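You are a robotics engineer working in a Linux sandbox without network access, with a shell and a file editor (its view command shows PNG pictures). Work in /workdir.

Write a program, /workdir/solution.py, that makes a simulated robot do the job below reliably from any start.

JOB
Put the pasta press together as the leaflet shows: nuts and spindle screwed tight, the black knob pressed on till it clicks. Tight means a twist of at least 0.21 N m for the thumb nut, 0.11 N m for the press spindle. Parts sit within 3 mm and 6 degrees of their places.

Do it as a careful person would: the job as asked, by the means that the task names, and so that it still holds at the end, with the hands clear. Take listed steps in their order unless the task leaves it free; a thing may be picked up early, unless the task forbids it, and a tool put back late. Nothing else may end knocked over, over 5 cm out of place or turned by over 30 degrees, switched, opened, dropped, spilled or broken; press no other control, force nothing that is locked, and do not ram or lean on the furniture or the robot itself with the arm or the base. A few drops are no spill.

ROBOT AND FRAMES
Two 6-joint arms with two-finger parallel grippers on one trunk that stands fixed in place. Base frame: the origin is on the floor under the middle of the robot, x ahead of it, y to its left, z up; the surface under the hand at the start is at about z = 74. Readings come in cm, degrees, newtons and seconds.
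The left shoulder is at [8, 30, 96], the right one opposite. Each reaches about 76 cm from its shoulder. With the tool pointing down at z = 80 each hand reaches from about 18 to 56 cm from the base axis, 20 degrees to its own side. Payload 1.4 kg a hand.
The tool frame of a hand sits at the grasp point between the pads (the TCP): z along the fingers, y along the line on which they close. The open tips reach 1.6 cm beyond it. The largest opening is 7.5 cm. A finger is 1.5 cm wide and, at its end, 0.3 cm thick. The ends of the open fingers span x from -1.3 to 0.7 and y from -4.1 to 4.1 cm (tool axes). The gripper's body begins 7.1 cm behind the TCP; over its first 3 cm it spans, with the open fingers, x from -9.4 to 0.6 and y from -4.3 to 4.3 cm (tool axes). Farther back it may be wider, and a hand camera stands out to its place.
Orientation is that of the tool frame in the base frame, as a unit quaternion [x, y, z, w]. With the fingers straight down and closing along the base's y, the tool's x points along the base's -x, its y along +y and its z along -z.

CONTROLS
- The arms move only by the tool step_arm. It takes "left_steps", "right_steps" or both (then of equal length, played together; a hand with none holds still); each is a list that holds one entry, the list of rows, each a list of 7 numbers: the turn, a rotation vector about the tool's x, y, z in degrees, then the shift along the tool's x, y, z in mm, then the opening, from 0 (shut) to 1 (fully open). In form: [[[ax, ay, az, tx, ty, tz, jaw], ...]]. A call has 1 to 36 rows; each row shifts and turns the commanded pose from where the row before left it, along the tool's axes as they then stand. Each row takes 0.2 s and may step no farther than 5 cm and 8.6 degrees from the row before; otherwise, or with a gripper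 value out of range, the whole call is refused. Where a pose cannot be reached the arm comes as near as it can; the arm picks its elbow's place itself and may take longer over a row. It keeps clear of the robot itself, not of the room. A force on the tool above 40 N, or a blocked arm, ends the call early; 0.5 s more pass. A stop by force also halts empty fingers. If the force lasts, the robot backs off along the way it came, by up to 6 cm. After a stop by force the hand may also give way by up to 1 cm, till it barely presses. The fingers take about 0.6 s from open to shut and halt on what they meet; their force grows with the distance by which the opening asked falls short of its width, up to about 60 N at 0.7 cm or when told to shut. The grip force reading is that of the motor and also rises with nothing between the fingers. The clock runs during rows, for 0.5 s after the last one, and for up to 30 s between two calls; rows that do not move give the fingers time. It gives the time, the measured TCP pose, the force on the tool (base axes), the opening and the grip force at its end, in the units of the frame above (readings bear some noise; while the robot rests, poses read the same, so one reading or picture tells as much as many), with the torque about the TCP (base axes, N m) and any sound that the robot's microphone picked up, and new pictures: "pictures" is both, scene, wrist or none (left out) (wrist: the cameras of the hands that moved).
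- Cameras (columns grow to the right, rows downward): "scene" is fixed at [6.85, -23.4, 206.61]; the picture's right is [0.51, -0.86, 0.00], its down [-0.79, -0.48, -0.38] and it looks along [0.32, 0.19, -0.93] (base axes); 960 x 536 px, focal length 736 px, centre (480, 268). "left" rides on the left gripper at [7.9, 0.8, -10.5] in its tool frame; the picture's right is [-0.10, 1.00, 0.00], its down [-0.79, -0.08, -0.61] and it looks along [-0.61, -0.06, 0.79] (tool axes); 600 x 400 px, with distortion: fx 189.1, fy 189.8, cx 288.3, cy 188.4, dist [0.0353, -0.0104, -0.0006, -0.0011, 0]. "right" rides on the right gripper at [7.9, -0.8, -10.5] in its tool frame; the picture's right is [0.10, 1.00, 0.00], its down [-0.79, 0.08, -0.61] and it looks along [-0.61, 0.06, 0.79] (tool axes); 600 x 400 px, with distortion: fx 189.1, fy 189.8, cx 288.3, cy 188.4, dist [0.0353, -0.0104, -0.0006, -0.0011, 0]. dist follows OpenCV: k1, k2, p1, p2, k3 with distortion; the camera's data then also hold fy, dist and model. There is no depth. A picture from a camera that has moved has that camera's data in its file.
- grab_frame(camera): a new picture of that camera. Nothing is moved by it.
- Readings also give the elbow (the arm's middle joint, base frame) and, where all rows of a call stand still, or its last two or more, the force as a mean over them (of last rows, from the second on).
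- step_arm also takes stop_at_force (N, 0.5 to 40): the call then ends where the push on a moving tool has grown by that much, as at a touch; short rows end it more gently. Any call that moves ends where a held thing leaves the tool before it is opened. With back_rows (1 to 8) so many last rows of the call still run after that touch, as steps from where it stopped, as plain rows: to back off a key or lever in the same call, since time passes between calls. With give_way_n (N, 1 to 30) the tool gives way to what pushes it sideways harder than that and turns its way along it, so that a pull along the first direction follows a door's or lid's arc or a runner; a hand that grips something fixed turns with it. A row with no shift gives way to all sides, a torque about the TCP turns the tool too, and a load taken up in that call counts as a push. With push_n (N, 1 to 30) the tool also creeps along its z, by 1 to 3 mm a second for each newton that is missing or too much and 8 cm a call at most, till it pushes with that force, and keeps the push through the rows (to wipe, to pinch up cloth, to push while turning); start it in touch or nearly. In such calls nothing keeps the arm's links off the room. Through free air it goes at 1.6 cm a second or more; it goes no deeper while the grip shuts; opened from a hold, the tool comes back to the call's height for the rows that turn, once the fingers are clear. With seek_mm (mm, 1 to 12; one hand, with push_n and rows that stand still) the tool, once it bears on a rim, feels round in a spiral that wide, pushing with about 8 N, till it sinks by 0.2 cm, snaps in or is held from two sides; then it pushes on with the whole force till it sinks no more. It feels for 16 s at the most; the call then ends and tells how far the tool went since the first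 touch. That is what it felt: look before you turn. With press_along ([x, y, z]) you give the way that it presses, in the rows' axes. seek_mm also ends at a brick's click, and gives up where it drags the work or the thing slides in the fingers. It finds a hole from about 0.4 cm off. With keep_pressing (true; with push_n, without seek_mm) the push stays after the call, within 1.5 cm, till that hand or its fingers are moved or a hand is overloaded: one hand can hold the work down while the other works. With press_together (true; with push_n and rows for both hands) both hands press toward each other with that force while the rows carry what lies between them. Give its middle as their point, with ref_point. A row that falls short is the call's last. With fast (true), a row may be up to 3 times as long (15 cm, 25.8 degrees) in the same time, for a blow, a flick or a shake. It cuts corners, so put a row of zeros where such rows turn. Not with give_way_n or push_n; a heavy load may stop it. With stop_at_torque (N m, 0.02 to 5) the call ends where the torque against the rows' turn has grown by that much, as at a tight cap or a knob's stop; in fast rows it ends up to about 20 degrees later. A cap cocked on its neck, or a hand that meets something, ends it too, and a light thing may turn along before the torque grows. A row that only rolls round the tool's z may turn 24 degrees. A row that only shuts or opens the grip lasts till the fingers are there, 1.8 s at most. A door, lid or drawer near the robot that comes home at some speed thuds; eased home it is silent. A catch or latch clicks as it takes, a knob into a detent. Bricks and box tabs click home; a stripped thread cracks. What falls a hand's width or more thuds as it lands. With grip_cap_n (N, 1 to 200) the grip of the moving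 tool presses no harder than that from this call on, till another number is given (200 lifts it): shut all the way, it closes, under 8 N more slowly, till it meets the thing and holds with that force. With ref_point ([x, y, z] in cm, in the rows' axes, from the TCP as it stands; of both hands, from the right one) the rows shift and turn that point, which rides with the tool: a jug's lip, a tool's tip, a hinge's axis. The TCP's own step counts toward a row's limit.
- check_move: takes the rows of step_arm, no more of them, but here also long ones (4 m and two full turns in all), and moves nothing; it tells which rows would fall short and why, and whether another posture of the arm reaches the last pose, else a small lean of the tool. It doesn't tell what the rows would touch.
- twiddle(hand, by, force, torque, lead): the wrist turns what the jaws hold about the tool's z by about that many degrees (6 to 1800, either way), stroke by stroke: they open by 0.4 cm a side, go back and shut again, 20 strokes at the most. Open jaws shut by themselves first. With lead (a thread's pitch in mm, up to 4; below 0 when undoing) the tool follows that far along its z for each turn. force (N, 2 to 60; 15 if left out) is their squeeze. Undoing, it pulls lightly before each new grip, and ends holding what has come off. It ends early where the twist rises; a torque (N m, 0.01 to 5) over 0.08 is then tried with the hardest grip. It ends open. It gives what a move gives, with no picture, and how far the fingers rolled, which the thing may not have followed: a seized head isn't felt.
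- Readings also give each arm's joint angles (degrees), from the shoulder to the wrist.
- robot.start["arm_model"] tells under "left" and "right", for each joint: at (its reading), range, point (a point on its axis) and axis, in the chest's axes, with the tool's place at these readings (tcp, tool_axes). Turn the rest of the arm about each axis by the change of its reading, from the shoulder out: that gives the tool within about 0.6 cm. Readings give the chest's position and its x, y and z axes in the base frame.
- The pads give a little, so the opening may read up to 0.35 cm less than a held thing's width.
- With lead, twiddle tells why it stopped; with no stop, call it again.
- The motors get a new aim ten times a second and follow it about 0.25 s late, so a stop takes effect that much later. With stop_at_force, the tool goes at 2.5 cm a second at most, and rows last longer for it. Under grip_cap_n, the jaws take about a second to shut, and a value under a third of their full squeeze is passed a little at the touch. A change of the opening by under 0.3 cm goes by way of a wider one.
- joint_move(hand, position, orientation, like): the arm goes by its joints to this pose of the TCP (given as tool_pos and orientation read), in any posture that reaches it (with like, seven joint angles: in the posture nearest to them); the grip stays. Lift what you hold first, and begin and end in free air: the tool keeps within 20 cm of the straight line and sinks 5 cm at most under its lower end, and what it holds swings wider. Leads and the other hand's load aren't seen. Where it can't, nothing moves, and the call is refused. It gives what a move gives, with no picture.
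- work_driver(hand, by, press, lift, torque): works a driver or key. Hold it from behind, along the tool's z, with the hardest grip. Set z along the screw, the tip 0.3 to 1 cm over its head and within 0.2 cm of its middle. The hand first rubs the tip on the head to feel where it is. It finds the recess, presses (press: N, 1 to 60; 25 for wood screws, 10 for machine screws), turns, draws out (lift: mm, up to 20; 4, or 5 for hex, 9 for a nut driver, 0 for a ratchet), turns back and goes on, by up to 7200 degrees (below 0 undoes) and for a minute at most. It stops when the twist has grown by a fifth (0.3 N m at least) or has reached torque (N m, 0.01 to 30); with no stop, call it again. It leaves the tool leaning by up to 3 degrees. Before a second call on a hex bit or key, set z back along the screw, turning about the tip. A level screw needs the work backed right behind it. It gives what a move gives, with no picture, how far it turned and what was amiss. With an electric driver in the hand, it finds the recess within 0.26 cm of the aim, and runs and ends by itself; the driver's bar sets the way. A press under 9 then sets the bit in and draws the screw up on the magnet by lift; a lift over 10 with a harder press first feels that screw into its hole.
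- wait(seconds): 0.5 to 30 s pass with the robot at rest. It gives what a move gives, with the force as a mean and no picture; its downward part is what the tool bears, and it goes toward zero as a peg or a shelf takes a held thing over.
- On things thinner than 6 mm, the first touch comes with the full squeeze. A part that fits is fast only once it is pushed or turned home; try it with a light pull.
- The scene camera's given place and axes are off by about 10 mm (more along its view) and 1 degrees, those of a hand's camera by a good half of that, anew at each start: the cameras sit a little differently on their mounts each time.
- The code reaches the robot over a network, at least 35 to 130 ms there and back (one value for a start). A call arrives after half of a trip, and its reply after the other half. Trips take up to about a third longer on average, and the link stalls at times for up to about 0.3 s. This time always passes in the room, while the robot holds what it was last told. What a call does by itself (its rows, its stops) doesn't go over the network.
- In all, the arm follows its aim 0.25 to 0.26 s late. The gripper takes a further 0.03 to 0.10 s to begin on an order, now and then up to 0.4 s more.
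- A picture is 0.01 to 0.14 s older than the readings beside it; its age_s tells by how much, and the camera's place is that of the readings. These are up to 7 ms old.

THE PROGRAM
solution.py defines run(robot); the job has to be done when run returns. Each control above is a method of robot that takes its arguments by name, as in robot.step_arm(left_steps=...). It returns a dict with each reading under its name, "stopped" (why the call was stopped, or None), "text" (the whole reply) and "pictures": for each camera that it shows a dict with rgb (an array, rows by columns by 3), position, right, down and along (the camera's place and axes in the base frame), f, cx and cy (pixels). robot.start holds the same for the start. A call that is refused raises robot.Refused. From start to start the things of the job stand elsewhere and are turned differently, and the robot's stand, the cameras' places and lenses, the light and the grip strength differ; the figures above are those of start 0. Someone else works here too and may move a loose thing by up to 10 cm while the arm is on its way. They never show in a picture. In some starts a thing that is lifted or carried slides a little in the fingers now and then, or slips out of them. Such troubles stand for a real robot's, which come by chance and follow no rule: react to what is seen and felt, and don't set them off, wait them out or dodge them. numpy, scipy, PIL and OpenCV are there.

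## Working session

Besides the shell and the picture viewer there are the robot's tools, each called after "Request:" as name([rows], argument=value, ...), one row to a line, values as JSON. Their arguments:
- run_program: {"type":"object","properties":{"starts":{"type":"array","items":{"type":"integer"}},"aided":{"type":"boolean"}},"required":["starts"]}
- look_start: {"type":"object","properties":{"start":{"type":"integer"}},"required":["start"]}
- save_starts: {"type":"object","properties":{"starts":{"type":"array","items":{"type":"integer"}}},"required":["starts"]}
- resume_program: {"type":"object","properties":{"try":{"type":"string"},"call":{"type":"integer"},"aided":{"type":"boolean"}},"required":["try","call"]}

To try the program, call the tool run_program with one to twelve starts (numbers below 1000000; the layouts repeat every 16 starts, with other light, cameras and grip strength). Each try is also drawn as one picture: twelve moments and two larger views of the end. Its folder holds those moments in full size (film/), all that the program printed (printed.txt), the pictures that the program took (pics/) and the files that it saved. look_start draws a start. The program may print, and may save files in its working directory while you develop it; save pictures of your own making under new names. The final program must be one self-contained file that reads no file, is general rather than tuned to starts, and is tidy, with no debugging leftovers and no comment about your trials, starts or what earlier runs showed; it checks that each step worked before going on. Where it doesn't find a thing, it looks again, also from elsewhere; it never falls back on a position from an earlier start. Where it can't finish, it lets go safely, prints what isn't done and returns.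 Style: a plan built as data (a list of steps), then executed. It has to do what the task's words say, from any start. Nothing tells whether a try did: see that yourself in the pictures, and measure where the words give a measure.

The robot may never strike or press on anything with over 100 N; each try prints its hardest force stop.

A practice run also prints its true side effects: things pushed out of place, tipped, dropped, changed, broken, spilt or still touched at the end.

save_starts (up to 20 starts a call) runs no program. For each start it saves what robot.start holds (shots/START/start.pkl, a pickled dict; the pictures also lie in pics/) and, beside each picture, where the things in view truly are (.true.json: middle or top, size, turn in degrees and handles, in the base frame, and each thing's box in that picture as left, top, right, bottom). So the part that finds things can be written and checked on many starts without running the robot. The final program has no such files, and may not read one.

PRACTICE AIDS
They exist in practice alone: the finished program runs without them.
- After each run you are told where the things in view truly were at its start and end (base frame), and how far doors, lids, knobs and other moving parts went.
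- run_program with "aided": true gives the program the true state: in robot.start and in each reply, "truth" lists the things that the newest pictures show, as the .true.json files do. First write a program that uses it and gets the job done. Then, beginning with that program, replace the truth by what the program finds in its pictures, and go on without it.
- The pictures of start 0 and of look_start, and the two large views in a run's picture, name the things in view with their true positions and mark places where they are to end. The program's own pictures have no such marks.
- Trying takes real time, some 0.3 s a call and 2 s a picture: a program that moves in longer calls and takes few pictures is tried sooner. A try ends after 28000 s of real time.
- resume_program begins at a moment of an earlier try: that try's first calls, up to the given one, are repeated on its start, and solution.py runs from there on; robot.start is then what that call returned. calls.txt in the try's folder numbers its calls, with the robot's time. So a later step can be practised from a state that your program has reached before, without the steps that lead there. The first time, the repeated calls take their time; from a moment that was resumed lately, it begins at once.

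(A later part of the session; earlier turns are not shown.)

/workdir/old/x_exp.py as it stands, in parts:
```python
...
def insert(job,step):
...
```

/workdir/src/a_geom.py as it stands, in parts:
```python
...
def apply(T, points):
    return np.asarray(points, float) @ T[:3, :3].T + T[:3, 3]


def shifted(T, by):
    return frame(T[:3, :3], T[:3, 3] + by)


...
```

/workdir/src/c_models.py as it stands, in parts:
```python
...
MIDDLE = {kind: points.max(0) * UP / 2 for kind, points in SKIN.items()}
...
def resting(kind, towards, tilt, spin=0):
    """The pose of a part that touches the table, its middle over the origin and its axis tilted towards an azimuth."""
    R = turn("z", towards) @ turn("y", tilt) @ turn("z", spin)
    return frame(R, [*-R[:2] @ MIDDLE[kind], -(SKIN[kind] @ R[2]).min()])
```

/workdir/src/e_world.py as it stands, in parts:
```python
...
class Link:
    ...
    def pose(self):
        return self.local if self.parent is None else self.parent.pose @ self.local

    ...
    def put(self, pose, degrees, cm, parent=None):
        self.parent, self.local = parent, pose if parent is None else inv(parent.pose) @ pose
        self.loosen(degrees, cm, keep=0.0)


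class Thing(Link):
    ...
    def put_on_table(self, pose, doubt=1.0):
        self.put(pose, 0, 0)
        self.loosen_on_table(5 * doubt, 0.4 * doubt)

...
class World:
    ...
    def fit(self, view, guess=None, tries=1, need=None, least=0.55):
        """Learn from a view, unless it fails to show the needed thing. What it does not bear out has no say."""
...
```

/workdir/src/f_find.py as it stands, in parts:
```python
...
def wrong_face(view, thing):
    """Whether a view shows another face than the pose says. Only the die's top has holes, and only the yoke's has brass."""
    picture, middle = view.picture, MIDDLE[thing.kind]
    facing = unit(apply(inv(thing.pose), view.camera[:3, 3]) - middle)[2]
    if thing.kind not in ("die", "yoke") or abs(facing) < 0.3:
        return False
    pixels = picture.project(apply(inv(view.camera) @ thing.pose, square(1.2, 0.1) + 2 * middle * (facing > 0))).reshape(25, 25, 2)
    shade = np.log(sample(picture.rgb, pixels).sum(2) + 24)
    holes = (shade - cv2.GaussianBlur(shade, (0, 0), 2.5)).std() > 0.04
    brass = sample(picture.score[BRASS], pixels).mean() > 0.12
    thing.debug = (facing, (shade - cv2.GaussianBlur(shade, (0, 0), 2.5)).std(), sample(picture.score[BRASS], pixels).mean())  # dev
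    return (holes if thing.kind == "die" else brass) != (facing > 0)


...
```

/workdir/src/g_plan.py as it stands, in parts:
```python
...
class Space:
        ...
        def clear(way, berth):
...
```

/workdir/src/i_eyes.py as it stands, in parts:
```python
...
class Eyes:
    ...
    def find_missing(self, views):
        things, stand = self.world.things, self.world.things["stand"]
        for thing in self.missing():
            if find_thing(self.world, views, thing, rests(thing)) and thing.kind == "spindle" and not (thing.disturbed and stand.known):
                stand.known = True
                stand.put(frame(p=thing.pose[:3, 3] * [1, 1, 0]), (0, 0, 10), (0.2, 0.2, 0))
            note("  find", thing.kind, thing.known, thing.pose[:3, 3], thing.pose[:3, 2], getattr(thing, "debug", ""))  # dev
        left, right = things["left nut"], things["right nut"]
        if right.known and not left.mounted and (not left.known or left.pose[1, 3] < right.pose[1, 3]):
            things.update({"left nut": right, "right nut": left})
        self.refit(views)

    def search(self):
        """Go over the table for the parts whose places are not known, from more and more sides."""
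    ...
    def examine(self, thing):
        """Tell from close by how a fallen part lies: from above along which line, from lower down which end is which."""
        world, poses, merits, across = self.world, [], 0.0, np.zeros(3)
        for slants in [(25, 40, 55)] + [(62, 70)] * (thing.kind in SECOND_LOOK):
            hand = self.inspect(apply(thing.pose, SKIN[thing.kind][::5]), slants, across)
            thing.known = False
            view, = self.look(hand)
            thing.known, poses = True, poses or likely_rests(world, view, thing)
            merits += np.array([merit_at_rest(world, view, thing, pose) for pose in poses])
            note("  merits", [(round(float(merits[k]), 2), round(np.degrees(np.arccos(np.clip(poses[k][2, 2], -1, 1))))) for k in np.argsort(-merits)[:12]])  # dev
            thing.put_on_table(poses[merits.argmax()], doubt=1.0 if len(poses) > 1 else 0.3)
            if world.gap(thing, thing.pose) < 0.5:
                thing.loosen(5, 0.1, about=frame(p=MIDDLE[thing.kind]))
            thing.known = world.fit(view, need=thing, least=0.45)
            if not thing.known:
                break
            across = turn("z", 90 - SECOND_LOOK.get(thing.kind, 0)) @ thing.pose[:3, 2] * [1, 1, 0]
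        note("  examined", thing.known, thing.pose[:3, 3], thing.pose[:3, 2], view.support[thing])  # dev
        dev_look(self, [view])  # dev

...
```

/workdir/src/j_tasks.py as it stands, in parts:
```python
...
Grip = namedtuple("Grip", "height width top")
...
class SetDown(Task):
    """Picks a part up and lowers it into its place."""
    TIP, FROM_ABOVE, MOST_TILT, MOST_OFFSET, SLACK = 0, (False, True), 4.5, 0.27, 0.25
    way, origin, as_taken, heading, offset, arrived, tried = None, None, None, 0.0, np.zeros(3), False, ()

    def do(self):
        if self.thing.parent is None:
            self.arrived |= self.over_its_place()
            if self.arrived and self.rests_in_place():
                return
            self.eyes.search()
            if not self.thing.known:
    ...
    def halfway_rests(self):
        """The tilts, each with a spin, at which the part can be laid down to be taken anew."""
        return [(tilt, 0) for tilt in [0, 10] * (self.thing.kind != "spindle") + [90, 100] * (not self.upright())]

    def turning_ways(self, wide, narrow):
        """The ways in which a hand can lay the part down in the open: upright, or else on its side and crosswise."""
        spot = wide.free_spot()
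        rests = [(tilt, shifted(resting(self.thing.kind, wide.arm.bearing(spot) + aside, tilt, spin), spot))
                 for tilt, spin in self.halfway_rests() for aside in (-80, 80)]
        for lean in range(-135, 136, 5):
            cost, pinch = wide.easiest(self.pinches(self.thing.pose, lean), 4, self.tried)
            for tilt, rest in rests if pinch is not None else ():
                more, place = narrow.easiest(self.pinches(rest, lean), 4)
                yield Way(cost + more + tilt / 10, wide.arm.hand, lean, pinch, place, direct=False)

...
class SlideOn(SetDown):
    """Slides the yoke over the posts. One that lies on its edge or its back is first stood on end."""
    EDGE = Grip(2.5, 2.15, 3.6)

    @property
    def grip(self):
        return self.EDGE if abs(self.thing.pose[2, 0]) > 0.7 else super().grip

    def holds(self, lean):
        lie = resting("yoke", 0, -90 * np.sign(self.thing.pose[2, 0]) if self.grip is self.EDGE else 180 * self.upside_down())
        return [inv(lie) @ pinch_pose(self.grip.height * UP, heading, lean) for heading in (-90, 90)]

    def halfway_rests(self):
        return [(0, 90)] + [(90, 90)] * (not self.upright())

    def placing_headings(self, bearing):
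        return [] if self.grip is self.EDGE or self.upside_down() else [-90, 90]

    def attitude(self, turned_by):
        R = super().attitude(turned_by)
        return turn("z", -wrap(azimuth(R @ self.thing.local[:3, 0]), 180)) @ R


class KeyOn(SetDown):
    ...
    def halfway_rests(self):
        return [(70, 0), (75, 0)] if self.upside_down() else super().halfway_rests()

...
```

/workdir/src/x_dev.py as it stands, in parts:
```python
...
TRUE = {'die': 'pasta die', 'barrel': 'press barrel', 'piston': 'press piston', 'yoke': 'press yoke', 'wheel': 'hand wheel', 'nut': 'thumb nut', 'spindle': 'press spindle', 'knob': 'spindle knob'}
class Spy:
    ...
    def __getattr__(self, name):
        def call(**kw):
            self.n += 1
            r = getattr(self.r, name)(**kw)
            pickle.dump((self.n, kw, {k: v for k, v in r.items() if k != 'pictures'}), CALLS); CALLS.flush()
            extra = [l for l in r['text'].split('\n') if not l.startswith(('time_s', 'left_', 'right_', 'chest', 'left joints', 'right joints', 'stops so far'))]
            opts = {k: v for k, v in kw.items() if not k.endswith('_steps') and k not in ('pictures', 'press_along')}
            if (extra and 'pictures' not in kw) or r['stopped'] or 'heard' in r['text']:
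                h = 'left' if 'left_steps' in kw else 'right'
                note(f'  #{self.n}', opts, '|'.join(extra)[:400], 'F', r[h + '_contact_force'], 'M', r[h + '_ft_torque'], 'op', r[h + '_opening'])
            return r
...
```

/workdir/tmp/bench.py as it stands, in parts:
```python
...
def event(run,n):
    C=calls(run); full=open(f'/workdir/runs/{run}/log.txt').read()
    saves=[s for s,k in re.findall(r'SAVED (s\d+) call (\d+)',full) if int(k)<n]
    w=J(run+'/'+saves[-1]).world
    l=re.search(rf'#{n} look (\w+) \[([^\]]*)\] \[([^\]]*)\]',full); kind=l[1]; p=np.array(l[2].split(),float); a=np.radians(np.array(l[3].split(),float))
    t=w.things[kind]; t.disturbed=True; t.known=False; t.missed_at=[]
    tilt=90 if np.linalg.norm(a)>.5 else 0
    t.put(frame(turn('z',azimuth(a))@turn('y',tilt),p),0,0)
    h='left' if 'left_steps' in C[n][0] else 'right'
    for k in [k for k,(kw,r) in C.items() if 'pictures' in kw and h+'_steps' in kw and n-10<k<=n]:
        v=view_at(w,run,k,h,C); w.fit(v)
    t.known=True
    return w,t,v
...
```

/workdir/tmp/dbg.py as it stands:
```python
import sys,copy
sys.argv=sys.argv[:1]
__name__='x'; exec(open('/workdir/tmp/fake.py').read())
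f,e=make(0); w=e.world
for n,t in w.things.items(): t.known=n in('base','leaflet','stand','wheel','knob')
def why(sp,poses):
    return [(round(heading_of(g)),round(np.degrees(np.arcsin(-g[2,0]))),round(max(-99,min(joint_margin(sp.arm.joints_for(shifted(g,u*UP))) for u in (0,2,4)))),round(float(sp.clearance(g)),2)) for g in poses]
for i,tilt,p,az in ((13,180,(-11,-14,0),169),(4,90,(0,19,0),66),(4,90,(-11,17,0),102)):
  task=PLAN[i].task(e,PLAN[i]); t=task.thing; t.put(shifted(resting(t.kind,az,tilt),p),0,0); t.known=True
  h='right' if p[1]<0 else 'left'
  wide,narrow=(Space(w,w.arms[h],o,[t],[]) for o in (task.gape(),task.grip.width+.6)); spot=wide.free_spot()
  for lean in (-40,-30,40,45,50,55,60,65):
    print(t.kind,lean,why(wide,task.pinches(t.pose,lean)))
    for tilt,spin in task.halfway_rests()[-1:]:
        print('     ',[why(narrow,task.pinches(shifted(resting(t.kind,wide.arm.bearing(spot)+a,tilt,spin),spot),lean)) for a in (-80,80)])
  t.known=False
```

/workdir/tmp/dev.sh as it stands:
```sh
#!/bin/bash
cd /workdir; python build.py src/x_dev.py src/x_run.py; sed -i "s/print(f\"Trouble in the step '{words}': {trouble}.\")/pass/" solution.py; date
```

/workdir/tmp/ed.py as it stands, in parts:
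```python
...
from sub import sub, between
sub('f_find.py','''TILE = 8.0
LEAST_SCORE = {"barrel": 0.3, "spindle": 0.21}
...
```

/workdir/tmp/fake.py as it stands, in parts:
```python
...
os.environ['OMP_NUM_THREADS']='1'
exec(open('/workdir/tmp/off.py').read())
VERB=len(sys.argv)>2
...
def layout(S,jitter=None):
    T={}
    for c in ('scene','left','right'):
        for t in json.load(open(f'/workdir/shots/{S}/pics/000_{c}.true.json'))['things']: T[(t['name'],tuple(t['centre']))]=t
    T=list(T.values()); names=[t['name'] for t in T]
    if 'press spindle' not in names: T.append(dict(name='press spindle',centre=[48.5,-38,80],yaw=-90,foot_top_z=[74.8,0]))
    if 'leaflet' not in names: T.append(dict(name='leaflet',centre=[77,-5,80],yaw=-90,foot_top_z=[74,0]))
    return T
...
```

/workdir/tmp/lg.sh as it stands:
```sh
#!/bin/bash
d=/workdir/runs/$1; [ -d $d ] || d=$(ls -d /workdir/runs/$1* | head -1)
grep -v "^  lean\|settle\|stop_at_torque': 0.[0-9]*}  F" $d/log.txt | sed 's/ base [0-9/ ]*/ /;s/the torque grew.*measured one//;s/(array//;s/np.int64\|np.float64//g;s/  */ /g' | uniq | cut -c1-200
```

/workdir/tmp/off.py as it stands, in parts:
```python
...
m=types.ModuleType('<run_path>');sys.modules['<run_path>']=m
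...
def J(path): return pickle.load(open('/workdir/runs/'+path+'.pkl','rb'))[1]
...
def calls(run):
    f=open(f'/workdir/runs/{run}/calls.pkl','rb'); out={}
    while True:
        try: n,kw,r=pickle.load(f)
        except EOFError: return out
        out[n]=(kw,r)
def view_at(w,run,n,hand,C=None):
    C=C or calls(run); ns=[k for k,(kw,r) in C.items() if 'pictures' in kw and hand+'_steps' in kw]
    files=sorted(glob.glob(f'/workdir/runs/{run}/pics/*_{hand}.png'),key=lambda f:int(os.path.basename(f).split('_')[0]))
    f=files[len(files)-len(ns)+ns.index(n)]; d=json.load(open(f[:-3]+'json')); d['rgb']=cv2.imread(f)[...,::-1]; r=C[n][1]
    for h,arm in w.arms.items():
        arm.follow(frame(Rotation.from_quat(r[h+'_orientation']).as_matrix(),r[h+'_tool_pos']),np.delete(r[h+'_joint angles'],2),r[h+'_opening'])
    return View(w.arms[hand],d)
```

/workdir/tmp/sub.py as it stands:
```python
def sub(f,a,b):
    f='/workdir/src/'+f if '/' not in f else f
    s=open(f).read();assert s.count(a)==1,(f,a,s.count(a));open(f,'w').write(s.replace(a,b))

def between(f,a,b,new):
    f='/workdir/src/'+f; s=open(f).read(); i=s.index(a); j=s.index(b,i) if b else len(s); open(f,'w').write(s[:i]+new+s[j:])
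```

```bash
cd /workdir && cat > tmp/ex3.py <<'EOF'
"""replay examine offline: python tmp/ex3.py run:n[,n2]:kind ..."""
exec(open('/workdir/tmp/off.py').read())
import re
msgs=[]
m.note=lambda *a: msgs.append(a)
m.dev_look=lambda *a:None
rng=np.random.default_rng(0)
def replay(run,ns,kind):
    C=calls(run); full=open(f'/workdir/runs/{run}/log.txt').read()
    saves=[s for s,k in re.findall(r'SAVED (s\d+) call (\d+)',full) if int(k)<ns[0]]
    e=J(run+'/'+saves[-1]); w=e.world
    for t in w.things.values(): t.disturbed=False; t.missed_at=[]
    name=kind if kind!='nut' else 'left nut' if saves[-1]=='s5' else 'right nut'
    t=w.things[name]; t.disturbed=True; t.known=False
    l=re.search(rf'#{ns[-1]} look (\w+) \[([^\]]*)\] \[([^\]]*)\]',full); p=np.array(l[2].split(),float)
    T=[(np.array(x['centre'])-[50,0 if run.endswith('t13') else -5,74],x['tilt'],x['yaw'],x['foot_top_z'][0]-74) for n in ns for x in C[n][1].get('truth',[]) if x['name']==TRUE[kind]]
    c,tilt,yaw,foot=min(T,key=lambda x:np.linalg.norm(x[0]-p))
    hand=lambda n:'left' if 'left_steps' in C[n][0] else 'right'
    for k in [k for k,(kw,r) in C.items() if 'pictures' in kw and hand(ns[0])+'_steps' in kw and ns[0]-8<k<ns[0]][-2:]:
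        w.fit(view_at(w,run,k,hand(ns[0]),C))
    t.put(shifted(resting(kind,yaw+90,0),np.r_[c[:2]+rng.normal(0,.15,2),1.35*(foot>1)]),0,0); t.known=True
    it=iter(ns+ns[-1:]); cur=[None]
    def inspect(*a): cur[0]=next(it); return hand(cur[0])
    def look(h):
        v=view_at(w,run,cur[0],h,C); w.fit(v); return [v]
    e.inspect=inspect; e.look=look; t0=time.time(); msgs.clear(); t.debug=''
    e.examine(t)
    print(run,ns,kind,'true',tilt,'got',t.known,round(np.degrees(np.arccos(np.clip(t.pose[2,2],-1,1)))),'miss',(apply(t.pose,MIDDLE[kind])-c).round(1),'%.0fs'%(time.time()-t0),[a[1][:4] for a in msgs if a[0]=='  merits'][-1],np.round(t.debug,3) if t.debug else '',flush=True)
for a in sys.argv[1:]:
    run,ns,kind=a.split(':')
    if ns=='all':
        full=open(f'/workdir/runs/{run}/log.txt').read()
        groups=[[int(x) for x in re.findall(rf'#(\d+) look {kind}.*\n  merits',part)] for part in full.split('  examined')]
        for g in [g for g in groups if g][:5]: replay(run,g,kind)
    else: replay(run,list(map(int,ns.split(','))),kind)
EOF
tmp/lg.sh 039_start0 | sed -n 1,40p | cut -c1-170; tmp/lg.sh 039_start6 | grep "look yoke" | cut -c1-170 | head -30;  tmp/lg.sh 039_start3 | grep "look yoke" | cut -c1-170 | head -20; tmp/lg.sh 039_start2 | grep "look wheel" | cut -c1-170 | head -20
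```

```text
== 0 find the and the parts
 find yoke True [-14.35 -11.21 0. ] [0. 0. 1.] (0.48, [], ((174), (190)))
 find wheel True [ 12.19 -20.45 -0. ] [0. 0. 1.] (0.56, [], ((103), (118)))
 find die True [-3.73 13.38 0. ] [0. 0. 1.] (0.69, [], ((40), (49)))
 find piston True [-1.82 26.71 0. ] [0. 0. 1.] (0.69, [], ((38), (43)))
 find barrel True [-0.72 35.41 0. ] [0. 0. 1.] (0.69, [], ((134), (157)))
 find spindle True [ -1.62 -33.04 0.8 ] [0. 0. 1.] (0.53, [], ((47), (65)))
 find knob True [ 1.86 20.34 0. ] [0. 0. 1.] (0.48, [], ((25), (25)))
 find nut True [ 1.18 -13.78 0. ] [0. 0. 1.] (0.75, [0.67], ((36), (38)))
 find nut True [9.6 4.52 0. ] [0. 0. 1.] (0.68, [], ((28), (28)))
SAVED s1 call 9 t 13.9
== 1 lay the die in the base
 grip 3.83 left 50 -30.0 0.0 True [-0.77 0. -0.64] [-0.87 0. -0.5 ]
 #13 look die [-3.78 13.34 0. ] [-0. -0.] 81/93 true [-3.7 13.3 0. ] 0 -73.0
 #15 look die [-3.83 13.35 -0. ] [-0. -0.] 78/92 true [-3.7 13.3 0. ] 0 -73.0
 #17 look die [-3.83 13.35 -0. ] [-0. -0.] 71/77 true [-3.7 13.3 0. ] 0 -73.0
 #19 look die [-3.84 13.35 -0. ] [-0. -0.] 73/78 true [-3.7 13.3 0. ] 0 -73.0
 pick error [ 0.18 0.04 -0.11 0.83 -0.92 0.09]
 #22 look die [-3.84 13.2 2.88] [ 0.4 -0.1] 67/70 true [-3.8 13.2 2.9] 0 -73.0
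DROP die [-2.71 7.34 10.14]
TROUBLE dropped by the harness
 #31 look die [-1.83 6.77 11.31] [-12. 1.3] 0/0 0/0 true [-10.6 15.5 0. ] 180 -151.0
 #34 look die [-1.83 6.77 11.31] [-12. 1.3] 0/0 0/0 true [-10.6 15.5 0. ] 180 -151.0
 #37 look die [-1.83 6.77 11.31] [-12. 1.3] 0/0 0/0 true [-10.6 15.5 0. ] 180 -151.0
 find die True [-10.68 15.53 -0. ] [-0. 0. 1.] (0.73, [], ((37), (43)))
 #40 look die [-10.66 15.52 0. ] [-0. 0.] 0/0 true [-10.6 15.5 0. ] 180 -151.0
 merits [0.81 0.25 0.16 0.09 0.01 0.22 0.21 0.29 0.34 0.39 0.27 0.18 0.17 0.01 0.16 0.18 0.3 0.35 0.38]
 examined True [-10.67 15.53 0. ] [0. 0. 1.] ((71), (88))
 #40 look die [-10.67 15.53 0. ] [0. 0.] 71/88 true [-10.6 15.5 0. ] 180 -151.0
 grip 3.95 left 50 -30.0 0.0 True [-0.77 0. -0.64] [-0.87 0. -0.5 ]
 #44 look die [-10.68 15.54 0. ] [0. 0.] 60/88 true [-10.6 15.5 0. ] 180 -151.0
 #46 look die [-10.63 15.53 -0. ] [0. 0.] 78/85 true [-10.6 15.5 0. ] 180 -151.0
 #48 look die [-10.63 15.53 -0. ] [ 0. -0.] 44/79 true [-10.6 15.5 0. ] 180 -151.0
 #50 look die [-10.61 15.52 -0. ] [0. 0.] 74/75 true [-10.6 15.5 0. ] 180 -151.0
 pick error [-0.02 0.04 -0.08 0.06 -0.19 0.01]
 #54 look die [-10.21 15.24 3.22] [-1.3 0.8] 65/73 true [-10.3 15.2 3.2] 179 -151.0
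 #58 look die [-0.22 -0.13 7.96] [-9. -0.9] 66/82 27/32 true [-0.4 -0.1 7.4] 170 -121.0
 #61 look die [0.25 0.16 6.65] [-10.2 -0.4] 62/77 19/39 true [0. 0.2 6.1] 170 -121.0
 #65 look die [ 0.02 -0.02 6.75] [-10.7 -0.4] 65/77 17/36 true [-0.2 0. 6.2] 170 -121.0
 enter [-0.04 0.09 5.62] [0.5, 1.4, -2.2]
 #165 look yoke [-11.29 -9.66 0. ] [-0. -0.] -2 242/260 true [-11.3 -9.6 0. ] 0 -92.0
 #167 look yoke [-11.34 -9.69 0. ] [-0. -0.] -2 268/300 true [-11.3 -9.6 0. ] 0 -92.0
 #169 look yoke [-11.37 -9.72 0. ] [-0. -0.] -2 222/283 true [-11.3 -9.6 0. ] 0 -92.0
 #171 look yoke [-11.39 -9.73 0. ] [-0. -0.] -2 227/289 true [-11.3 -9.6 0. ] 0 -92.0
 #174 look yoke [-11.25 -9.69 2.83] [-0. -0.3] -2 203/279 true [-11.2 -9.6 2.8] 0 -92.0
 #181 look yoke [-4.8 -6.41 20.34] [-0.7 -0.2] 0 0/0 0/0 true [-26.2 -6.6 0. ] 180 -91.0
 #184 look yoke [-4.8 -6.41 20.34] [-0.7 -0.2] 0 0/0 0/0 true [-26.2 -6.6 0. ] 180 -91.0
 #187 look yoke [-4.8 -6.41 20.34] [-0.7 -0.2] 0 0/0 0/0 true [-26.2 -6.6 0. ] 180 -91.0
 #191 look yoke [-26.21 -6.6 -0. ] [-0. -0.] -1 175/267 true [-26.2 -6.6 0. ] 180 -91.0
 #193 look yoke [-26.25 -6.62 -0. ] [-0. -0.] -1 195/301 true [-26.2 -6.6 0. ] 180 -91.0
 #195 look yoke [-26.27 -6.62 -0. ] [-0. -0.] -1 177/282 true [-26.2 -6.6 0. ] 180 -91.0
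 #197 look yoke [-26.31 -6.63 -0. ] [-0. -0.] -1 182/284 true [-26.2 -6.6 0. ] 180 -91.0
 #201 look yoke [-26.09 -6.55 3.55] [-1. -0.6] -1 174/277 true [-25.9 -6.4 3.2] 179 -91.0
 #206 look yoke [ 0.22 0.06 18.93] [-0.5 -0.2] 0 178/272 105/157 true [ 0.3 0. 18.4] 180 -90.0
 #210 look yoke [-0.1 0.12 17.8 ] [ 0.2 -0.4] 0 182/287 104/150 true [ 0. -0.1 17.2] 179 -90.0
 #214 look yoke [-0.03 -0.04 18.09] [ 0.1 -0.1] 1 166/281 83/152 true [ 0.1 -0.3 17.4] 179 -91.0
 #220 look yoke [ 0.07 0.05 17.87] [-0.9 -0.8] -1 186/275 105/148 true [ 0.2 -0.1 17.3] 179 -91.0
 #222 look yoke [ 0.08 -0.04 18.88] [-1.1 -0.3] -1 183/276 102/155 true [ 0.1 -0.1 18.4] 179 -91.0
 #223 look yoke [ 0.08 -0.05 18.86] [-1.1 -0.3] -1 183/277 98/150 true [ 0.1 -0.1 18.4] 179 -91.0
 #226 look yoke [-0.04 -0.08 18.02] [0.1 0.1] 0 181/272 109/153 true [ 0. -0.1 17.6] 180 -90.0
 #228 look yoke [-0.02 -0.06 18.13] [-0. 0.2] 0 180/274 108/157 true [ 0. -0.1 17.7] 180 -90.0
 #230 look yoke [-0.04 0.09 17.05] [ 0.2 -0.2] 0 178/287 101/145 true [ 0. 0.1 16.6] 179 -90.0
 #232 look yoke [ 0.02 0.21 16.1 ] [-1.5 -2. ] 0 160/276 95/146 true [ 0.1 0.1 15.6] 179 -90.0
 #235 look yoke [-0.04 -0.07 14.19] [-0. 0.6] 0 139/227 96/129 true [ 0. -0.1 13.8] 179 -90.0
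 #239 look yoke [-0.03 -0.08 14.17] [ 0.1 -0. ] 0 164/248 106/154 true [ 0. -0.1 13.8] 180 -90.0
 #123 look yoke [ -8.32 -18.82 0. ] [-0. 0.] -29 251/268 true [ -8.3 -18.8 0. ] 0 -119.0
 #125 look yoke [ -8.34 -18.85 0. ] [-0. 0.] -29 283/306 true [ -8.3 -18.8 0. ] 0 -119.0
 #127 look yoke [ -8.36 -18.85 0. ] [-0. 0.] -29 224/253 true [ -8.3 -18.8 0. ] 0 -119.0
 #129 look yoke [ -8.35 -18.86 0. ] [-0. 0.] -29 238/270 true [ -8.3 -18.8 0. ] 0 -119.0
 #133 look yoke [ -8.51 -18.83 2.96] [ 0.2 -0.1] -29 183/247 true [ -8.4 -18.8 2.9] 0 -119.0
 #141 look yoke [ -5.59 -12.95 21.65] [-0.3 -0. ] 0 0/0 0/0 true [ -6.6 -12.6 0. ] 26 -79.0
 #144 look yoke [ -5.59 -12.95 21.65] [-0.3 -0. ] 0 0/0 0/0 true [ -6.6 -12.6 0. ] 26 -79.0
 #147 look yoke [ -5.59 -12.95 21.65] [-0.3 -0. ] 0 0/0 0/0 true [ -6.6 -12.6 0. ] 26 -79.0
 #152 look yoke [ -5.59 -12.95 21.65] [-0.3 -0. ] 0 0/0 0/0 true [ -6.6 -12.6 0. ] 26 -79.0
 #155 look yoke [ -5.59 -12.95 21.65] [-0.3 -0. ] 0 0/0 0/0 true [ -6.6 -12.6 0. ] 26 -79.0
 #158 look yoke [ -5.59 -12.95 21.65] [-0.3 -0. ] 0 0/0 0/0 true [ -6.6 -12.6 0. ] 26 -79.0
 #161 look yoke [ -5.59 -12.95 21.65] [-0.3 -0. ] 0 0/0 0/0 true [ -6.6 -12.6 0. ] 26 -79.0
 #166 look yoke [ -5.59 -12.95 21.65] [-0.3 -0. ] 0 0/0 0/0 true [ -6.6 -12.6 0. ] 26 -79.0
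 #169 look yoke [ -5.59 -12.95 21.65] [-0.3 -0. ] 0 0/0 0/0 true [ -6.6 -12.6 0. ] 26 -79.0
 #172 look yoke [ -5.59 -12.95 21.65] [-0.3 -0. ] 0 0/0 0/0 true [ -6.6 -12.6 0. ] 26 -79.0
 #177 look yoke [ -5.59 -12.95 21.65] [-0.3 -0. ] 0 0/0 0/0 true [ -6.6 -12.6 0. ] 26 -79.0
 #180 look yoke [ -5.59 -12.95 21.65] [-0.3 -0. ] 0 0/0 0/0 true [ -6.6 -12.6 0. ] 26 -79.0
 #183 look yoke [ -5.59 -12.95 21.65] [-0.3 -0. ] 0 0/0 0/0 true [ -6.6 -12.6 0. ] 26 -79.0
 #186 look yoke [ -5.59 -12.95 21.65] [-0.3 -0. ] 0 0/0 0/0 true [ -6.6 -12.6 0. ] 26 -79.0
 #191 look yoke [ -5.59 -12.95 21.65] [-0.3 -0. ] 0 0/0 0/0 true [ -6.6 -12.6 0. ] 26 -79.0
 #393 look wheel [ 13.58 -14.2 0. ] [-0. 0.] -12 307/322 true [ 13.5 -14.1 0. ] 0 -102.0
 #395 look wheel [ 13.55 -14.21 0. ] [-0. 0.] -12 311/324 true [ 13.5 -14.1 0. ] 0 -102.0
 #397 look wheel [ 13.6 -14.1 0. ] [-0. 0.] -12 273/309 true [ 13.5 -14.1 0. ] 0 -102.0
 #399 look wheel [ 13.63 -14.01 0. ] [-0. 0.] -12 279/303 true [ 13.5 -14.1 0. ] 0 -102.0
 #403 look wheel [ 13.35 -14.3 2.37] [0.5 0.1] -21 258/302 true [ 13.3 -14.2 2.2] 1 -111.0
 #411 look wheel [ 2.49 -1.78 23.52] [0.7 0.1] 36 0/0 0/0 true [16.4 20.8 0. ] 180 121.0
 #414 look wheel [ 2.49 -1.78 23.52] [0.7 0.1] 36 0/0 0/0 true [16.4 20.8 0. ] 180 121.0
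 #417 look wheel [ 2.49 -1.78 23.52] [0.7 0.1] 36 0/0 0/0 true [16.4 20.8 0. ] 180 121.0
 #421 look wheel [18.11 20.71 0. ] [-0. -0.] -29 20/285 true [16.4 20.8 0. ] 180 121.0
 #425 look wheel [18.11 20.71 0. ] [-0. -0.] -29 0/0 0/0 true [16.4 20.8 0. ] 180 121.0
 #428 look wheel [18.11 20.71 0. ] [-0. -0.] -29 0/0 0/0 true [16.4 20.8 0. ] 180 121.0
 #431 look wheel [18.11 20.71 0. ] [-0. -0.] -29 0/0 0/0 true [16.4 20.8 0. ] 180 121.0
 #435 look wheel [18.19 20.41 0. ] [-0. -0.] -29 18/291 true [16.4 20.8 0. ] 180 121.0
 #439 look wheel [18.19 20.41 0. ] [-0. -0.] -29 0/0 0/0 true [16.4 20.8 0. ] 180 121.0
 #442 look wheel [18.19 20.41 0. ] [-0. -0.] -29 0/0 0/0 true [16.4 20.8 0. ] 180 121.0
 #445 look wheel [18.19 20.41 0. ] [-0. -0.] -29 0/0 0/0 true [16.4 20.8 0. ] 180 121.0
 #449 look wheel [18.06 20.73 0. ] [-0. -0.] -30 23/271 true [16.4 20.8 0. ] 180 121.0
 #453 look wheel [18.06 20.73 0. ] [-0. -0.] -30 0/0 0/0 true [16.4 20.8 0. ] 180 121.0
 #456 look wheel [18.06 20.73 0. ] [-0. -0.] -30 0/0 0/0 true [16.4 20.8 0. ] 180 121.0
 #459 look wheel [18.06 20.73 0. ] [-0. -0.] -30 0/0 0/0 true [16.4 20.8 0. ] 180 121.0
```

```bash
cd /workdir && export OMP_NUM_THREADS=1; (timeout 500 python tmp/ex3.py 039_start0:13:die 039_start0:40:die 039_start0:44:die 039_start2:13:die 039_start3:13:die 039_start6:165:yoke 039_start6:191:yoke 039_start3:123:yoke 039_start2:393:wheel 039_start2:421:wheel > tmp/r1.txt 2>&1 & timeout 500 python tmp/ex3.py 036_start13:all:nut 036_start14:all:nut 036_start1:all:nut 036_start4:all:nut > tmp/r2.txt 2>&1; wait); cat tmp/r1.txt tmp/r2.txt | cut -c1-250
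```

```text
039_start0 [13] die true 0 got True 0 miss [-0.2  0.1 -0. ] 32s [(1.74, 0), (1.04, 180), (0.94, 90), (0.7, 90)] [0.46 0.15 0.13]
039_start0 [40] die true 180 got True 180 miss [-0.  0. -0.] 29s [(1.75, 180), (1.14, 0), (0.82, 90), (0.72, 90)] [0.35 0.02 1.  ]
039_start0 [44] die true 180 got True 180 miss [-0.2  0.1 -0. ] 28s [(1.33, 180), (0.87, 90), (0.7, 0), (0.61, 90)] [0.4  0.12 0.3 ]
039_start2 [13] die true 0 got True 0 miss [-0.1  0.1 -0. ] 33s [(1.25, 0), (1.08, 90), (0.86, 90), (0.82, 90)] [-0.63  0.09  0.43]
039_start3 [13] die true 0 got True 0 miss [-0.1  0.  -0. ] 33s [(1.39, 0), (0.83, 180), (0.73, 90), (0.66, 90)] [0.48 0.09 0.35]
039_start6 [165] yoke true 0 got True 0 miss [-0.  -0.1 -0. ] 38s [(0.93, 0), (0.93, 0), (0.92, 0), (0.66, 8)] [-0.69  0.29  0.31]
039_start6 [191] yoke true 180 got True 180 miss [-0.2  0.1 -0. ] 28s [(1.0, 180), (1.0, 180), (0.99, 180), (0.83, 180)] [0.55 0.11 0.  ]
039_start3 [123] yoke true 0 got True 0 miss [-0.  -0.1 -0. ] 50s [(0.94, 0), (0.94, 0), (0.94, 0), (0.47, 8)] [0.57 0.21 0.4 ]
039_start2 [393] wheel true 0 got True 0 miss [ 0.1 -0.1  0. ] 7s [(0.96, 0), (0.96, 0), (0.95, 0), (0.95, 0)] 
039_start2 [421] wheel true 180 got True 180 miss [ 0. -0.  0.] 6s [(0.87, 180), (0.86, 180), (0.85, 180), (0.85, 180)] 
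036_start13 [215, 218] nut true 0 got True 0 miss [-0.1  0.2  0. ] 21s [(1.88, 0), (1.61, 180), (0.95, 90), (0.93, 90)] 
036_start13 [247, 250] nut true 0 got True 0 miss [0.1 0.1 0. ] 17s [(1.83, 0), (1.39, 180), (0.92, 90), (0.84, 90)] 
036_start13 [280, 282] nut true 30 got True 30 miss [ 0.1 -0.   0.1] 25s [(1.63, 25), (1.63, 155), (1.62, 155), (1.59, 25)] 
036_start13 [313, 315] nut true 90 got True 90 miss [-0.2  0.1  0.1] 11s [(1.87, 90), (1.86, 90), (1.86, 90), (1.78, 90)] 
036_start13 [339, 341] nut true 90 got True 90 miss [-0.2  0.1  0.1] 21s [(1.66, 90), (1.61, 90), (1.58, 90), (1.14, 90)] 
036_start14 [173, 175] nut true 90 got True 90 miss [0.1 0.1 0.1] 21s [(1.96, 90), (1.94, 90), (1.9, 90), (1.85, 90)] 
036_start14 [211, 213] nut true 90 got True 90 miss [-0.3  0.2  0.1] 18s [(1.73, 90), (1.7, 90), (1.68, 90), (1.62, 90)] 
036_start14 [243, 245] nut true 90 got True 90 miss [-0.2  0.1  0.1] 11s [(1.75, 90), (1.74, 90), (1.72, 90), (1.51, 90)] 
036_start14 [275, 277] nut true 0 got True 0 miss [-0.1  0.1  0. ] 18s [(1.99, 0), (1.77, 180), (1.01, 90), (1.0, 90)] 
036_start14 [475, 477] nut true 180 got True 180 miss [-0.  -0.1  0. ] 23s [(1.97, 180), (1.37, 0), (0.86, 90), (0.79, 90)] 
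036_start1 [172, 174] nut true 0 got True 1 miss [-0.  0. -0.] 47s [(1.76, 0), (1.08, 180), (0.92, 130), (0.9, 130)] 
036_start1 [187, 189] nut true 0 got True 2 miss [-0.3 -0.1  0.1] 34s [(1.75, 0), (1.05, 180), (0.82, 130), (0.8, 90)] 
036_start1 [216, 219] nut true 0 got True 0 miss [ 0.  -0.1 -0.1] 47s [(1.67, 0), (1.13, 50), (1.06, 50), (1.04, 180)] 
036_start1 [251, 254] nut true 0 got True 1 miss [-0.2 -0.1  0.1] 29s [(1.72, 0), (1.08, 180), (0.86, 90), (0.86, 130)] 
036_start1 [271, 273] nut true 0 got True 1 miss [-0.1  0.1  0. ] 71s [(1.64, 0), (0.96, 50), (0.96, 180), (0.87, 90)] 
036_start4 [206, 208] nut true 0 got True 0 miss [0.  0.1 0. ] 23s [(1.88, 0), (1.65, 180), (0.88, 90), (0.86, 90)] 
```

```bash
cd /workdir && cat > tmp/wf.py <<'EOF'
exec(open('/workdir/tmp/off.py').read())
import re
m.note=lambda *a:None
for d in sorted(glob.glob('/workdir/runs/03[269]_*')):
    run=os.path.basename(d); full=open(d+'/log.txt').read(); C=calls(run); out=[]
    for kind,s in (('die','s1'),('yoke','s4')):
        ns=[int(x) for x in re.findall(rf'#(\d+) look {kind}',full)][:1]
        if run=='039_start0' and kind=='die': ns+=[40,44,46]
        if run=='039_start6' and kind=='yoke': ns+=[191]
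        if not os.path.exists(f'{d}/{s}.pkl'): continue
        w=J(run+'/'+s).world; t=w.things[kind]
        for n in ns:
            if n!=ns[0]:
                p=np.array(re.search(rf'#{n} look \w+ \[([^\]]*)\]',full)[1].split(),float); t.put_on_table(shifted(resting(kind,0,180),p))
            v=view_at(w,run,n,'left' if 'left_steps' in C[n][0] else 'right',C); w.fit(v); t.debug=(); r=wrong_face(v,t)
            out.append((kind,n,bool(r),np.round(t.debug,3).tolist(),round(float(np.linalg.norm(v.camera[:3,3]-t.pose[:3,3])))))
    print(run,out,flush=True)
EOF
export OMP_NUM_THREADS=1; timeout 500 python tmp/wf.py 2>&1 | cut -c1-330
```

```text
032_start1 [('die', 13, False, [0.368, 0.121, 0.237], 16), ('yoke', 183, False, [0.567, 0.363, 0.246], 18)]
032_start12 [('die', 13, True, [0.403, 0.021, 0.0], 14), ('yoke', 390, False, [0.441, 0.179, 0.695], 14)]
032_start2 [('die', 13, False, [0.357, 0.087, 0.032], 16)]
032_start5 [('die', 13, False, [0.361, 0.082, 0.0], 16), ('yoke', 184, False, [0.568, 0.27, 0.55], 16)]
036_start1 [('die', 13, False, [0.361, 0.116, 0.18], 16), ('yoke', 111, False, [0.573, 0.371, 0.298], 17)]
036_start10 [('die', 13, False, [0.385, 0.077, 0.013], 17), ('yoke', 117, False, [0.584, 0.233, 0.666], 15)]
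036_start13 [('die', 14, False, [0.8, 0.102, 0.033], 41), ('yoke', 144, False, [0.516, 0.314, 0.406], 15)]
036_start14 [('die', 13, False, [0.39, 0.136, 0.273], 14), ('yoke', 113, False, [0.522, 0.193, 0.774], 17)]
036_start4 [('die', 13, False, [0.356, 0.097, 0.34], 16), ('yoke', 149, False, [0.475, 0.172, 0.717], 16)]
036_start7 [('die', 13, False, [0.372, 0.106, 0.401], 16), ('yoke', 119, False, [0.706, 0.237, 0.711], 18)]
039_start0 [('die', 13, False, [0.313, 0.047, 0.056], 15), ('die', 40, False, [-0.904, 0.01, 1.0], 15), ('die', 44, False, [-0.343, 0.011, 0.003], 15), ('die', 46, False, [], 14)]
039_start11 [('die', 13, False, [0.38, 0.124, 0.309], 16), ('yoke', 182, False, [0.522, 0.258, 0.357], 17)]
039_start12 [('die', 13, False, [0.421, 0.093, 0.002], 14), ('yoke', 118, False, [0.457, 0.176, 0.685], 14)]
039_start15 [('die', 13, False, [0.348, 0.057, 0.0], 16), ('yoke', 117, False, [0.536, 0.3, 0.353], 16)]
039_start17 [('die', 13, False, [0.384, 0.115, 0.177], 15), ('yoke', 183, False, [0.613, 0.377, 0.308], 17)]
039_start2 [('die', 13, False, [0.362, 0.086, 0.025], 15), ('yoke', 123, False, [0.656, 0.277, 0.593], 18)]
039_start20 [('die', 13, False, [0.38, 0.055, 0.431], 16), ('yoke', 121, False, [0.538, 0.221, 0.697], 16)]
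039_start3 [('die', 13, False, [0.383, 0.093, 0.0], 15), ('yoke', 123, False, [0.574, 0.264, 0.605], 15)]
039_start5 [('die', 13, False, [0.351, 0.077, 0.0], 16)]
039_start6 [('die', 13, False, [0.336, 0.086, 0.001], 16), ('yoke', 165, False, [0.642, 0.291, 0.648], 17), ('yoke', 191, False, [-0.636, 0.295, 0.0], 15)]
039_start8 [('die', 13, False, [0.366, 0.061, 0.002], 14)]
039_start9 [('die', 13, False, [0.383, 0.082, 0.0], 15), ('yoke', 141, False, [0.685, 0.219, 0.679], 17)]
```

```bash
cd /workdir && python - <<'EOF'
import sys; sys.path.insert(0,'tmp')
from sub import sub
sub('f_find.py','abs(facing) < 0.3','abs(facing) < 0.45')
sub('f_find.py','.std() > 0.04\n','.std() > 0.035\n')
sub('j_tasks.py','[(70, 0), (75, 0)]','[(72, 0), (78, 0)]')
EOF
tmp/dev.sh; export OMP_NUM_THREADS=1; python tmp/dbg.py 2>&1 | cut -c1-230
```

```text
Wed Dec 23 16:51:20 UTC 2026
wheel -40 [(-131, -40, -29, 0.22), (-191, -40, -17, 0.22), (-251, -40, 32, 0.22), (49, -40, -99, -2.62), (-11, -40, -8, 0.22), (-71, -40, 39, 0.22)]
      [[(-69, 62, -7, -0.18)], [(-269, 62, 0, -0.18)]]
wheel -30 [(-131, -30, -29, 1.57), (-191, -30, -17, 1.57), (-251, -30, 36, 1.2), (49, -30, 0, -2.62), (-11, -30, 7, 1.57), (-71, -30, 44, 1.57)]
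      [[(-69, 72, -24, -3.02)], [(-269, 72, -16, -3.02)]]
wheel 40 [(-131, 40, -47, -0.83), (-191, 40, -39, 0.73), (-251, 40, 13, 1.07), (49, 40, 40, 1.62), (-11, 40, 26, 1.62), (-71, 40, 11, 1.62)]
      [[(-249, -62, 25, -2.31)], [(-89, -62, 32, -2.31)]]
wheel 45 [(-131, 45, -48, -1.26), (-191, 45, -41, 1.28), (-251, 45, 9, 0.7), (49, 45, 37, 1.6), (-11, 45, 22, 1.6), (-71, 45, 6, 1.6)]
      [[(-249, -57, 29, -0.92)], [(-89, -57, 36, -0.92)]]
wheel 50 [(-131, 50, -50, -1.26), (-191, 50, -43, 0.68), (-251, 50, 5, 0.55), (49, 50, 33, 1.04), (-11, 50, 18, 1.04), (-71, 50, 1, 1.04)]
      [[(-249, -52, 33, 0.32)], [(-89, -52, 40, 0.32)]]
wheel 55 [(-131, 55, -51, -1.04), (-191, 55, -46, -0.46), (-251, 55, 0, -0.46), (49, 55, 31, -0.46), (-11, 55, 15, -0.46), (-71, 55, -5, -0.46)]
      [[(-249, -47, 36, 1.24)], [(-89, -47, 43, 1.24)]]
wheel 60 [(-131, 60, -53, -1.94), (-191, 60, -99, -1.94), (-251, 60, -6, -1.94), (49, 60, 28, -1.94), (-11, 60, 12, -1.94), (-71, 60, -11, -1.94)]
      [[(-249, -42, 38, 2.18)], [(-89, -42, 45, 2.18)]]
wheel 65 [(-131, 65, -55, -3.39), (-191, 65, -99, -3.39), (-251, 65, -13, -3.39), (49, 65, 25, -3.39), (-11, 65, 3, -3.39), (-71, 65, -18, -3.39)]
      [[(-249, -37, 40, 3.0)], [(-89, -37, 47, 3.0)]]
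yoke -40 [(-24, -40, -99, -3.83), (-204, -40, -58, -0.07)]
      [[(-1, 50, 11, 2.08)], [(-201, 50, -57, 3.0)]]
yoke -30 [(-24, -30, -99, -0.86), (-204, -30, -57, -0.09)]
      [[(-1, 60, 3, 2.1)], [(-201, 60, -59, 1.45)]]
yoke 40 [(-24, 40, 58, -0.07), (-204, 40, -99, -0.09)]
      [[(-181, -50, -48, -0.06)], [(-21, -50, -99, 1.61)]]
yoke 45 [(-24, 45, 53, -0.06), (-204, 45, -99, -0.12)]
      [[(-181, -45, -48, 0.71)], [(-21, -45, -26, 2.61)]]
yoke 50 [(-24, 50, 48, -0.09), (-204, 50, -99, -0.33)]
      [[(-181, -40, -47, 1.59)], [(-21, -40, -18, 3.0)]]
yoke 55 [(-24, 55, 44, -0.13), (-204, 55, -99, -0.64)]
      [[(-181, -35, -47, 2.59)], [(-21, -35, -10, 3.0)]]
yoke 60 [(-24, 60, 34, -1.34), (-204, 60, -99, -1.34)]
      [[(-181, -30, -47, 3.0)], [(-21, -30, -3, 3.0)]]
yoke 65 [(-24, 65, 23, -2.79), (-204, 65, -99, -2.79)]
      [[(-181, -25, -48, 3.0)], [(-21, -25, 4, 3.0)]]
yoke -40 [(12, -40, -99, 0.56), (-168, -40, -9, 0.82)]
      [[(-1, 50, 11, 2.08)], [(-201, 50, -57, 3.0)]]
yoke -30 [(12, -30, -1, 1.64), (-168, -30, -9, 2.17)]
      [[(-1, 60, 3, 2.1)], [(-201, 60, -59, 1.45)]]
yoke 40 [(12, 40, 43, 2.22), (-168, 40, -35, 2.22)]
      [[(-181, -50, -48, -0.06)], [(-21, -50, -99, 1.61)]]
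yoke 45 [(12, 45, 40, 2.2), (-168, 45, -38, 1.31)]
      [[(-181, -45, -48, 0.71)], [(-21, -45, -26, 2.61)]]
yoke 50 [(12, 50, 37, 1.64), (-168, 50, -40, 0.25)]
      [[(-181, -40, -47, 1.59)], [(-21, -40, -18, 3.0)]]
yoke 55 [(12, 55, 34, 0.14), (-168, 55, -43, -0.55)]
      [[(-181, -35, -47, 2.59)], [(-21, -35, -10, 3.0)]]
yoke 60 [(12, 60, 31, -1.34), (-168, 60, -99, -1.34)]
      [[(-181, -30, -47, 3.0)], [(-21, -30, -3, 3.0)]]
yoke 65 [(12, 65, 29, -2.79), (-168, 65, -99, -2.79)]
      [[(-181, -25, -48, 3.0)], [(-21, -25, 4, 3.0)]]
```

```bash
cd /workdir && python - <<'EOF'
import sys; sys.path.insert(0,'tmp')
from sub import sub
sub('j_tasks.py','for tilt, spin in self.halfway_rests() for aside in (-80, 80)]','for tilt, spin in self.halfway_rests() for aside in self.CROSSWISE]')
sub('j_tasks.py','''    TIP, FROM_ABOVE, MOST_TILT, MOST_OFFSET, SLACK = 0, (False, True), 4.5, 0.27, 0.25
''','''    TIP, FROM_ABOVE, MOST_TILT, MOST_OFFSET, SLACK, CROSSWISE = 0, (False, True), 4.5, 0.27, 0.25, (-80, 80)
''')
sub('j_tasks.py','    EDGE = Grip(2.5, 2.15, 3.6)\n','    EDGE, CROSSWISE = Grip(2.5, 2.15, 3.6), (-80, 80, 180)\n')
EOF
tmp/dev.sh; export OMP_NUM_THREADS=1; (timeout 560 python tmp/fallen2.py 0,1,4 die,yoke,wheel 1 > tmp/r1.txt 2>&1 & timeout 560 python tmp/fallen2.py 2,3,5 die,yoke,wheel 2 > tmp/r2.txt 2>&1; wait); cat tmp/r1.txt tmp/r2.txt | cut -c1-230
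```

```text
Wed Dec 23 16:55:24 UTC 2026
0 die [-4. 18.] -128 180 OK 14 [('r', -130, 11.2), ('r', 60, 4.4)]
0 yoke [-19.  10.] 14 180 OK 6 [('r', 40, 11.0), ('r', 60, 4.8)]
0 yoke [-9. 12.] -71 90 OK 6 [('r', 45, 10.6), ('r', 80, 5.3)]
0 yoke [-13. -10.] 90 30 OK 4 [('r', 30, 5.5)]
0 wheel [-11. -14.] 169 180 OK 8 [('l', 50, 10.4), ('l', 45, 3.8)]
0 wheel [ -3. -15.] 44 180 OK 10 [('l', 50, 10.5), ('l', 45, 3.8)]
1 die [-19.   1.] -15 180 OK 34 [('l', -130, 11.3), ('r', 115, 10.6), ('r', 55, 4.0)]
1 yoke [-18.   6.] 127 180 OK 9 [('r', 45, 10.9), ('r', 55, 4.9)]
1 yoke [-15.  13.] 66 90 OK 11 [('l', 40, 10.8), ('l', -35, 3.1), ('r', 40, 4.4)]
1 yoke [-14. -17.] 128 30 OK 4 [('r', 35, 5.5)]
1 wheel [ 8. 15.] -10 180 OK 8 [('l', 50, 10.6), ('l', 45, 3.8)]
1 wheel [-11. -20.] 52 180 OK 8 [('l', 50, 10.4), ('l', 45, 3.8)]
4 die [-13.   6.] 110 180 OK 13 [('r', -130, 11.3), ('r', 55, 4.0)]
4 yoke [-19.   7.] 151 180 OK 7 [('r', 40, 10.8), ('r', 75, 5.1)]
4 yoke [ 6. 15.] 58 90 OK 22 [('l', 50, 10.9), ('l', -35, 3.1), ('r', 40, 4.0)]
4 yoke [-15.  -5.] -66 30 OK 3 [('r', 35, 5.0)]
4 wheel [-20. -10.] -28 180 OK 7 [('l', 50, 10.5), ('l', 45, 3.8)]
4 wheel [-17.   5.] -43 180 OK 8 [('r', 50, 10.6), ('r', 35, 3.2)]
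2 die [-17.   4.] 82 180 OK 36 [('l', -130, 11.3), ('r', 115, 10.6), ('r', 55, 4.0)]
2 yoke [-14. -18.] -81 180 OK 7 [('r', 35, 11.1), ('r', 75, 5.1)]
2 yoke [ 0. 19.] 66 90 OK 12 [('l', 45, 10.5), ('l', -35, 3.1), ('r', 40, 4.3)]
2 yoke [-17. -18.] 73 30 OK 4 [('r', 35, 5.1)]
2 wheel [-15. -13.] 37 180 OK 10 [('l', 50, 10.4), ('l', 45, 3.8)]
2 wheel [-16. -19.] 120 180 OK 10 [('l', 50, 10.4), ('l', 45, 3.8)]
3 die [-17.  -2.] -4 180 OK 11 [('l', -130, 11.3), ('l', 60, 4.4)]
3 yoke [-4. 19.] -98 180 OK 7 [('l', 40, 10.8), ('l', 55, 4.4)]
3 yoke [-11.  17.] 102 90 OK 6 [('r', 45, 10.7), ('r', -35, 3.2), ('r', 35, 4.9)]
3 yoke [-20.  -8.] -176 30 OK 3 [('l', 45, 6.5)]
3 wheel [  6. -16.] -159 180 OK 10 [('r', 50, 10.4), ('r', 35, 3.2)]
3 wheel [11. -2.] -65 180 OK 10 [('r', 50, 10.7), ('r', 35, 3.2)]
5 die [-18.  -4.] -48 180 OK 16 [('l', -130, 11.3), ('l', 55, 4.1)]
5 yoke [-14.  -2.] 61 180 OK 8 [('l', 40, 10.8), ('l', 70, 4.8)]
5 yoke [-18.  19.] 41 90 OK 7 [('r', 45, 11.0), ('r', 75, 4.8)]
5 yoke [-17. -10.] 43 30 OK 4 [('r', 35, 5.7)]
5 wheel [-7. 19.] 38 180 OK 11 [('r', 50, 10.4), ('r', 35, 3.2)]
5 wheel [ 11. -18.] 138 180 OK 7 [('r', 50, 10.9), ('r', 35, 3.2)]
```

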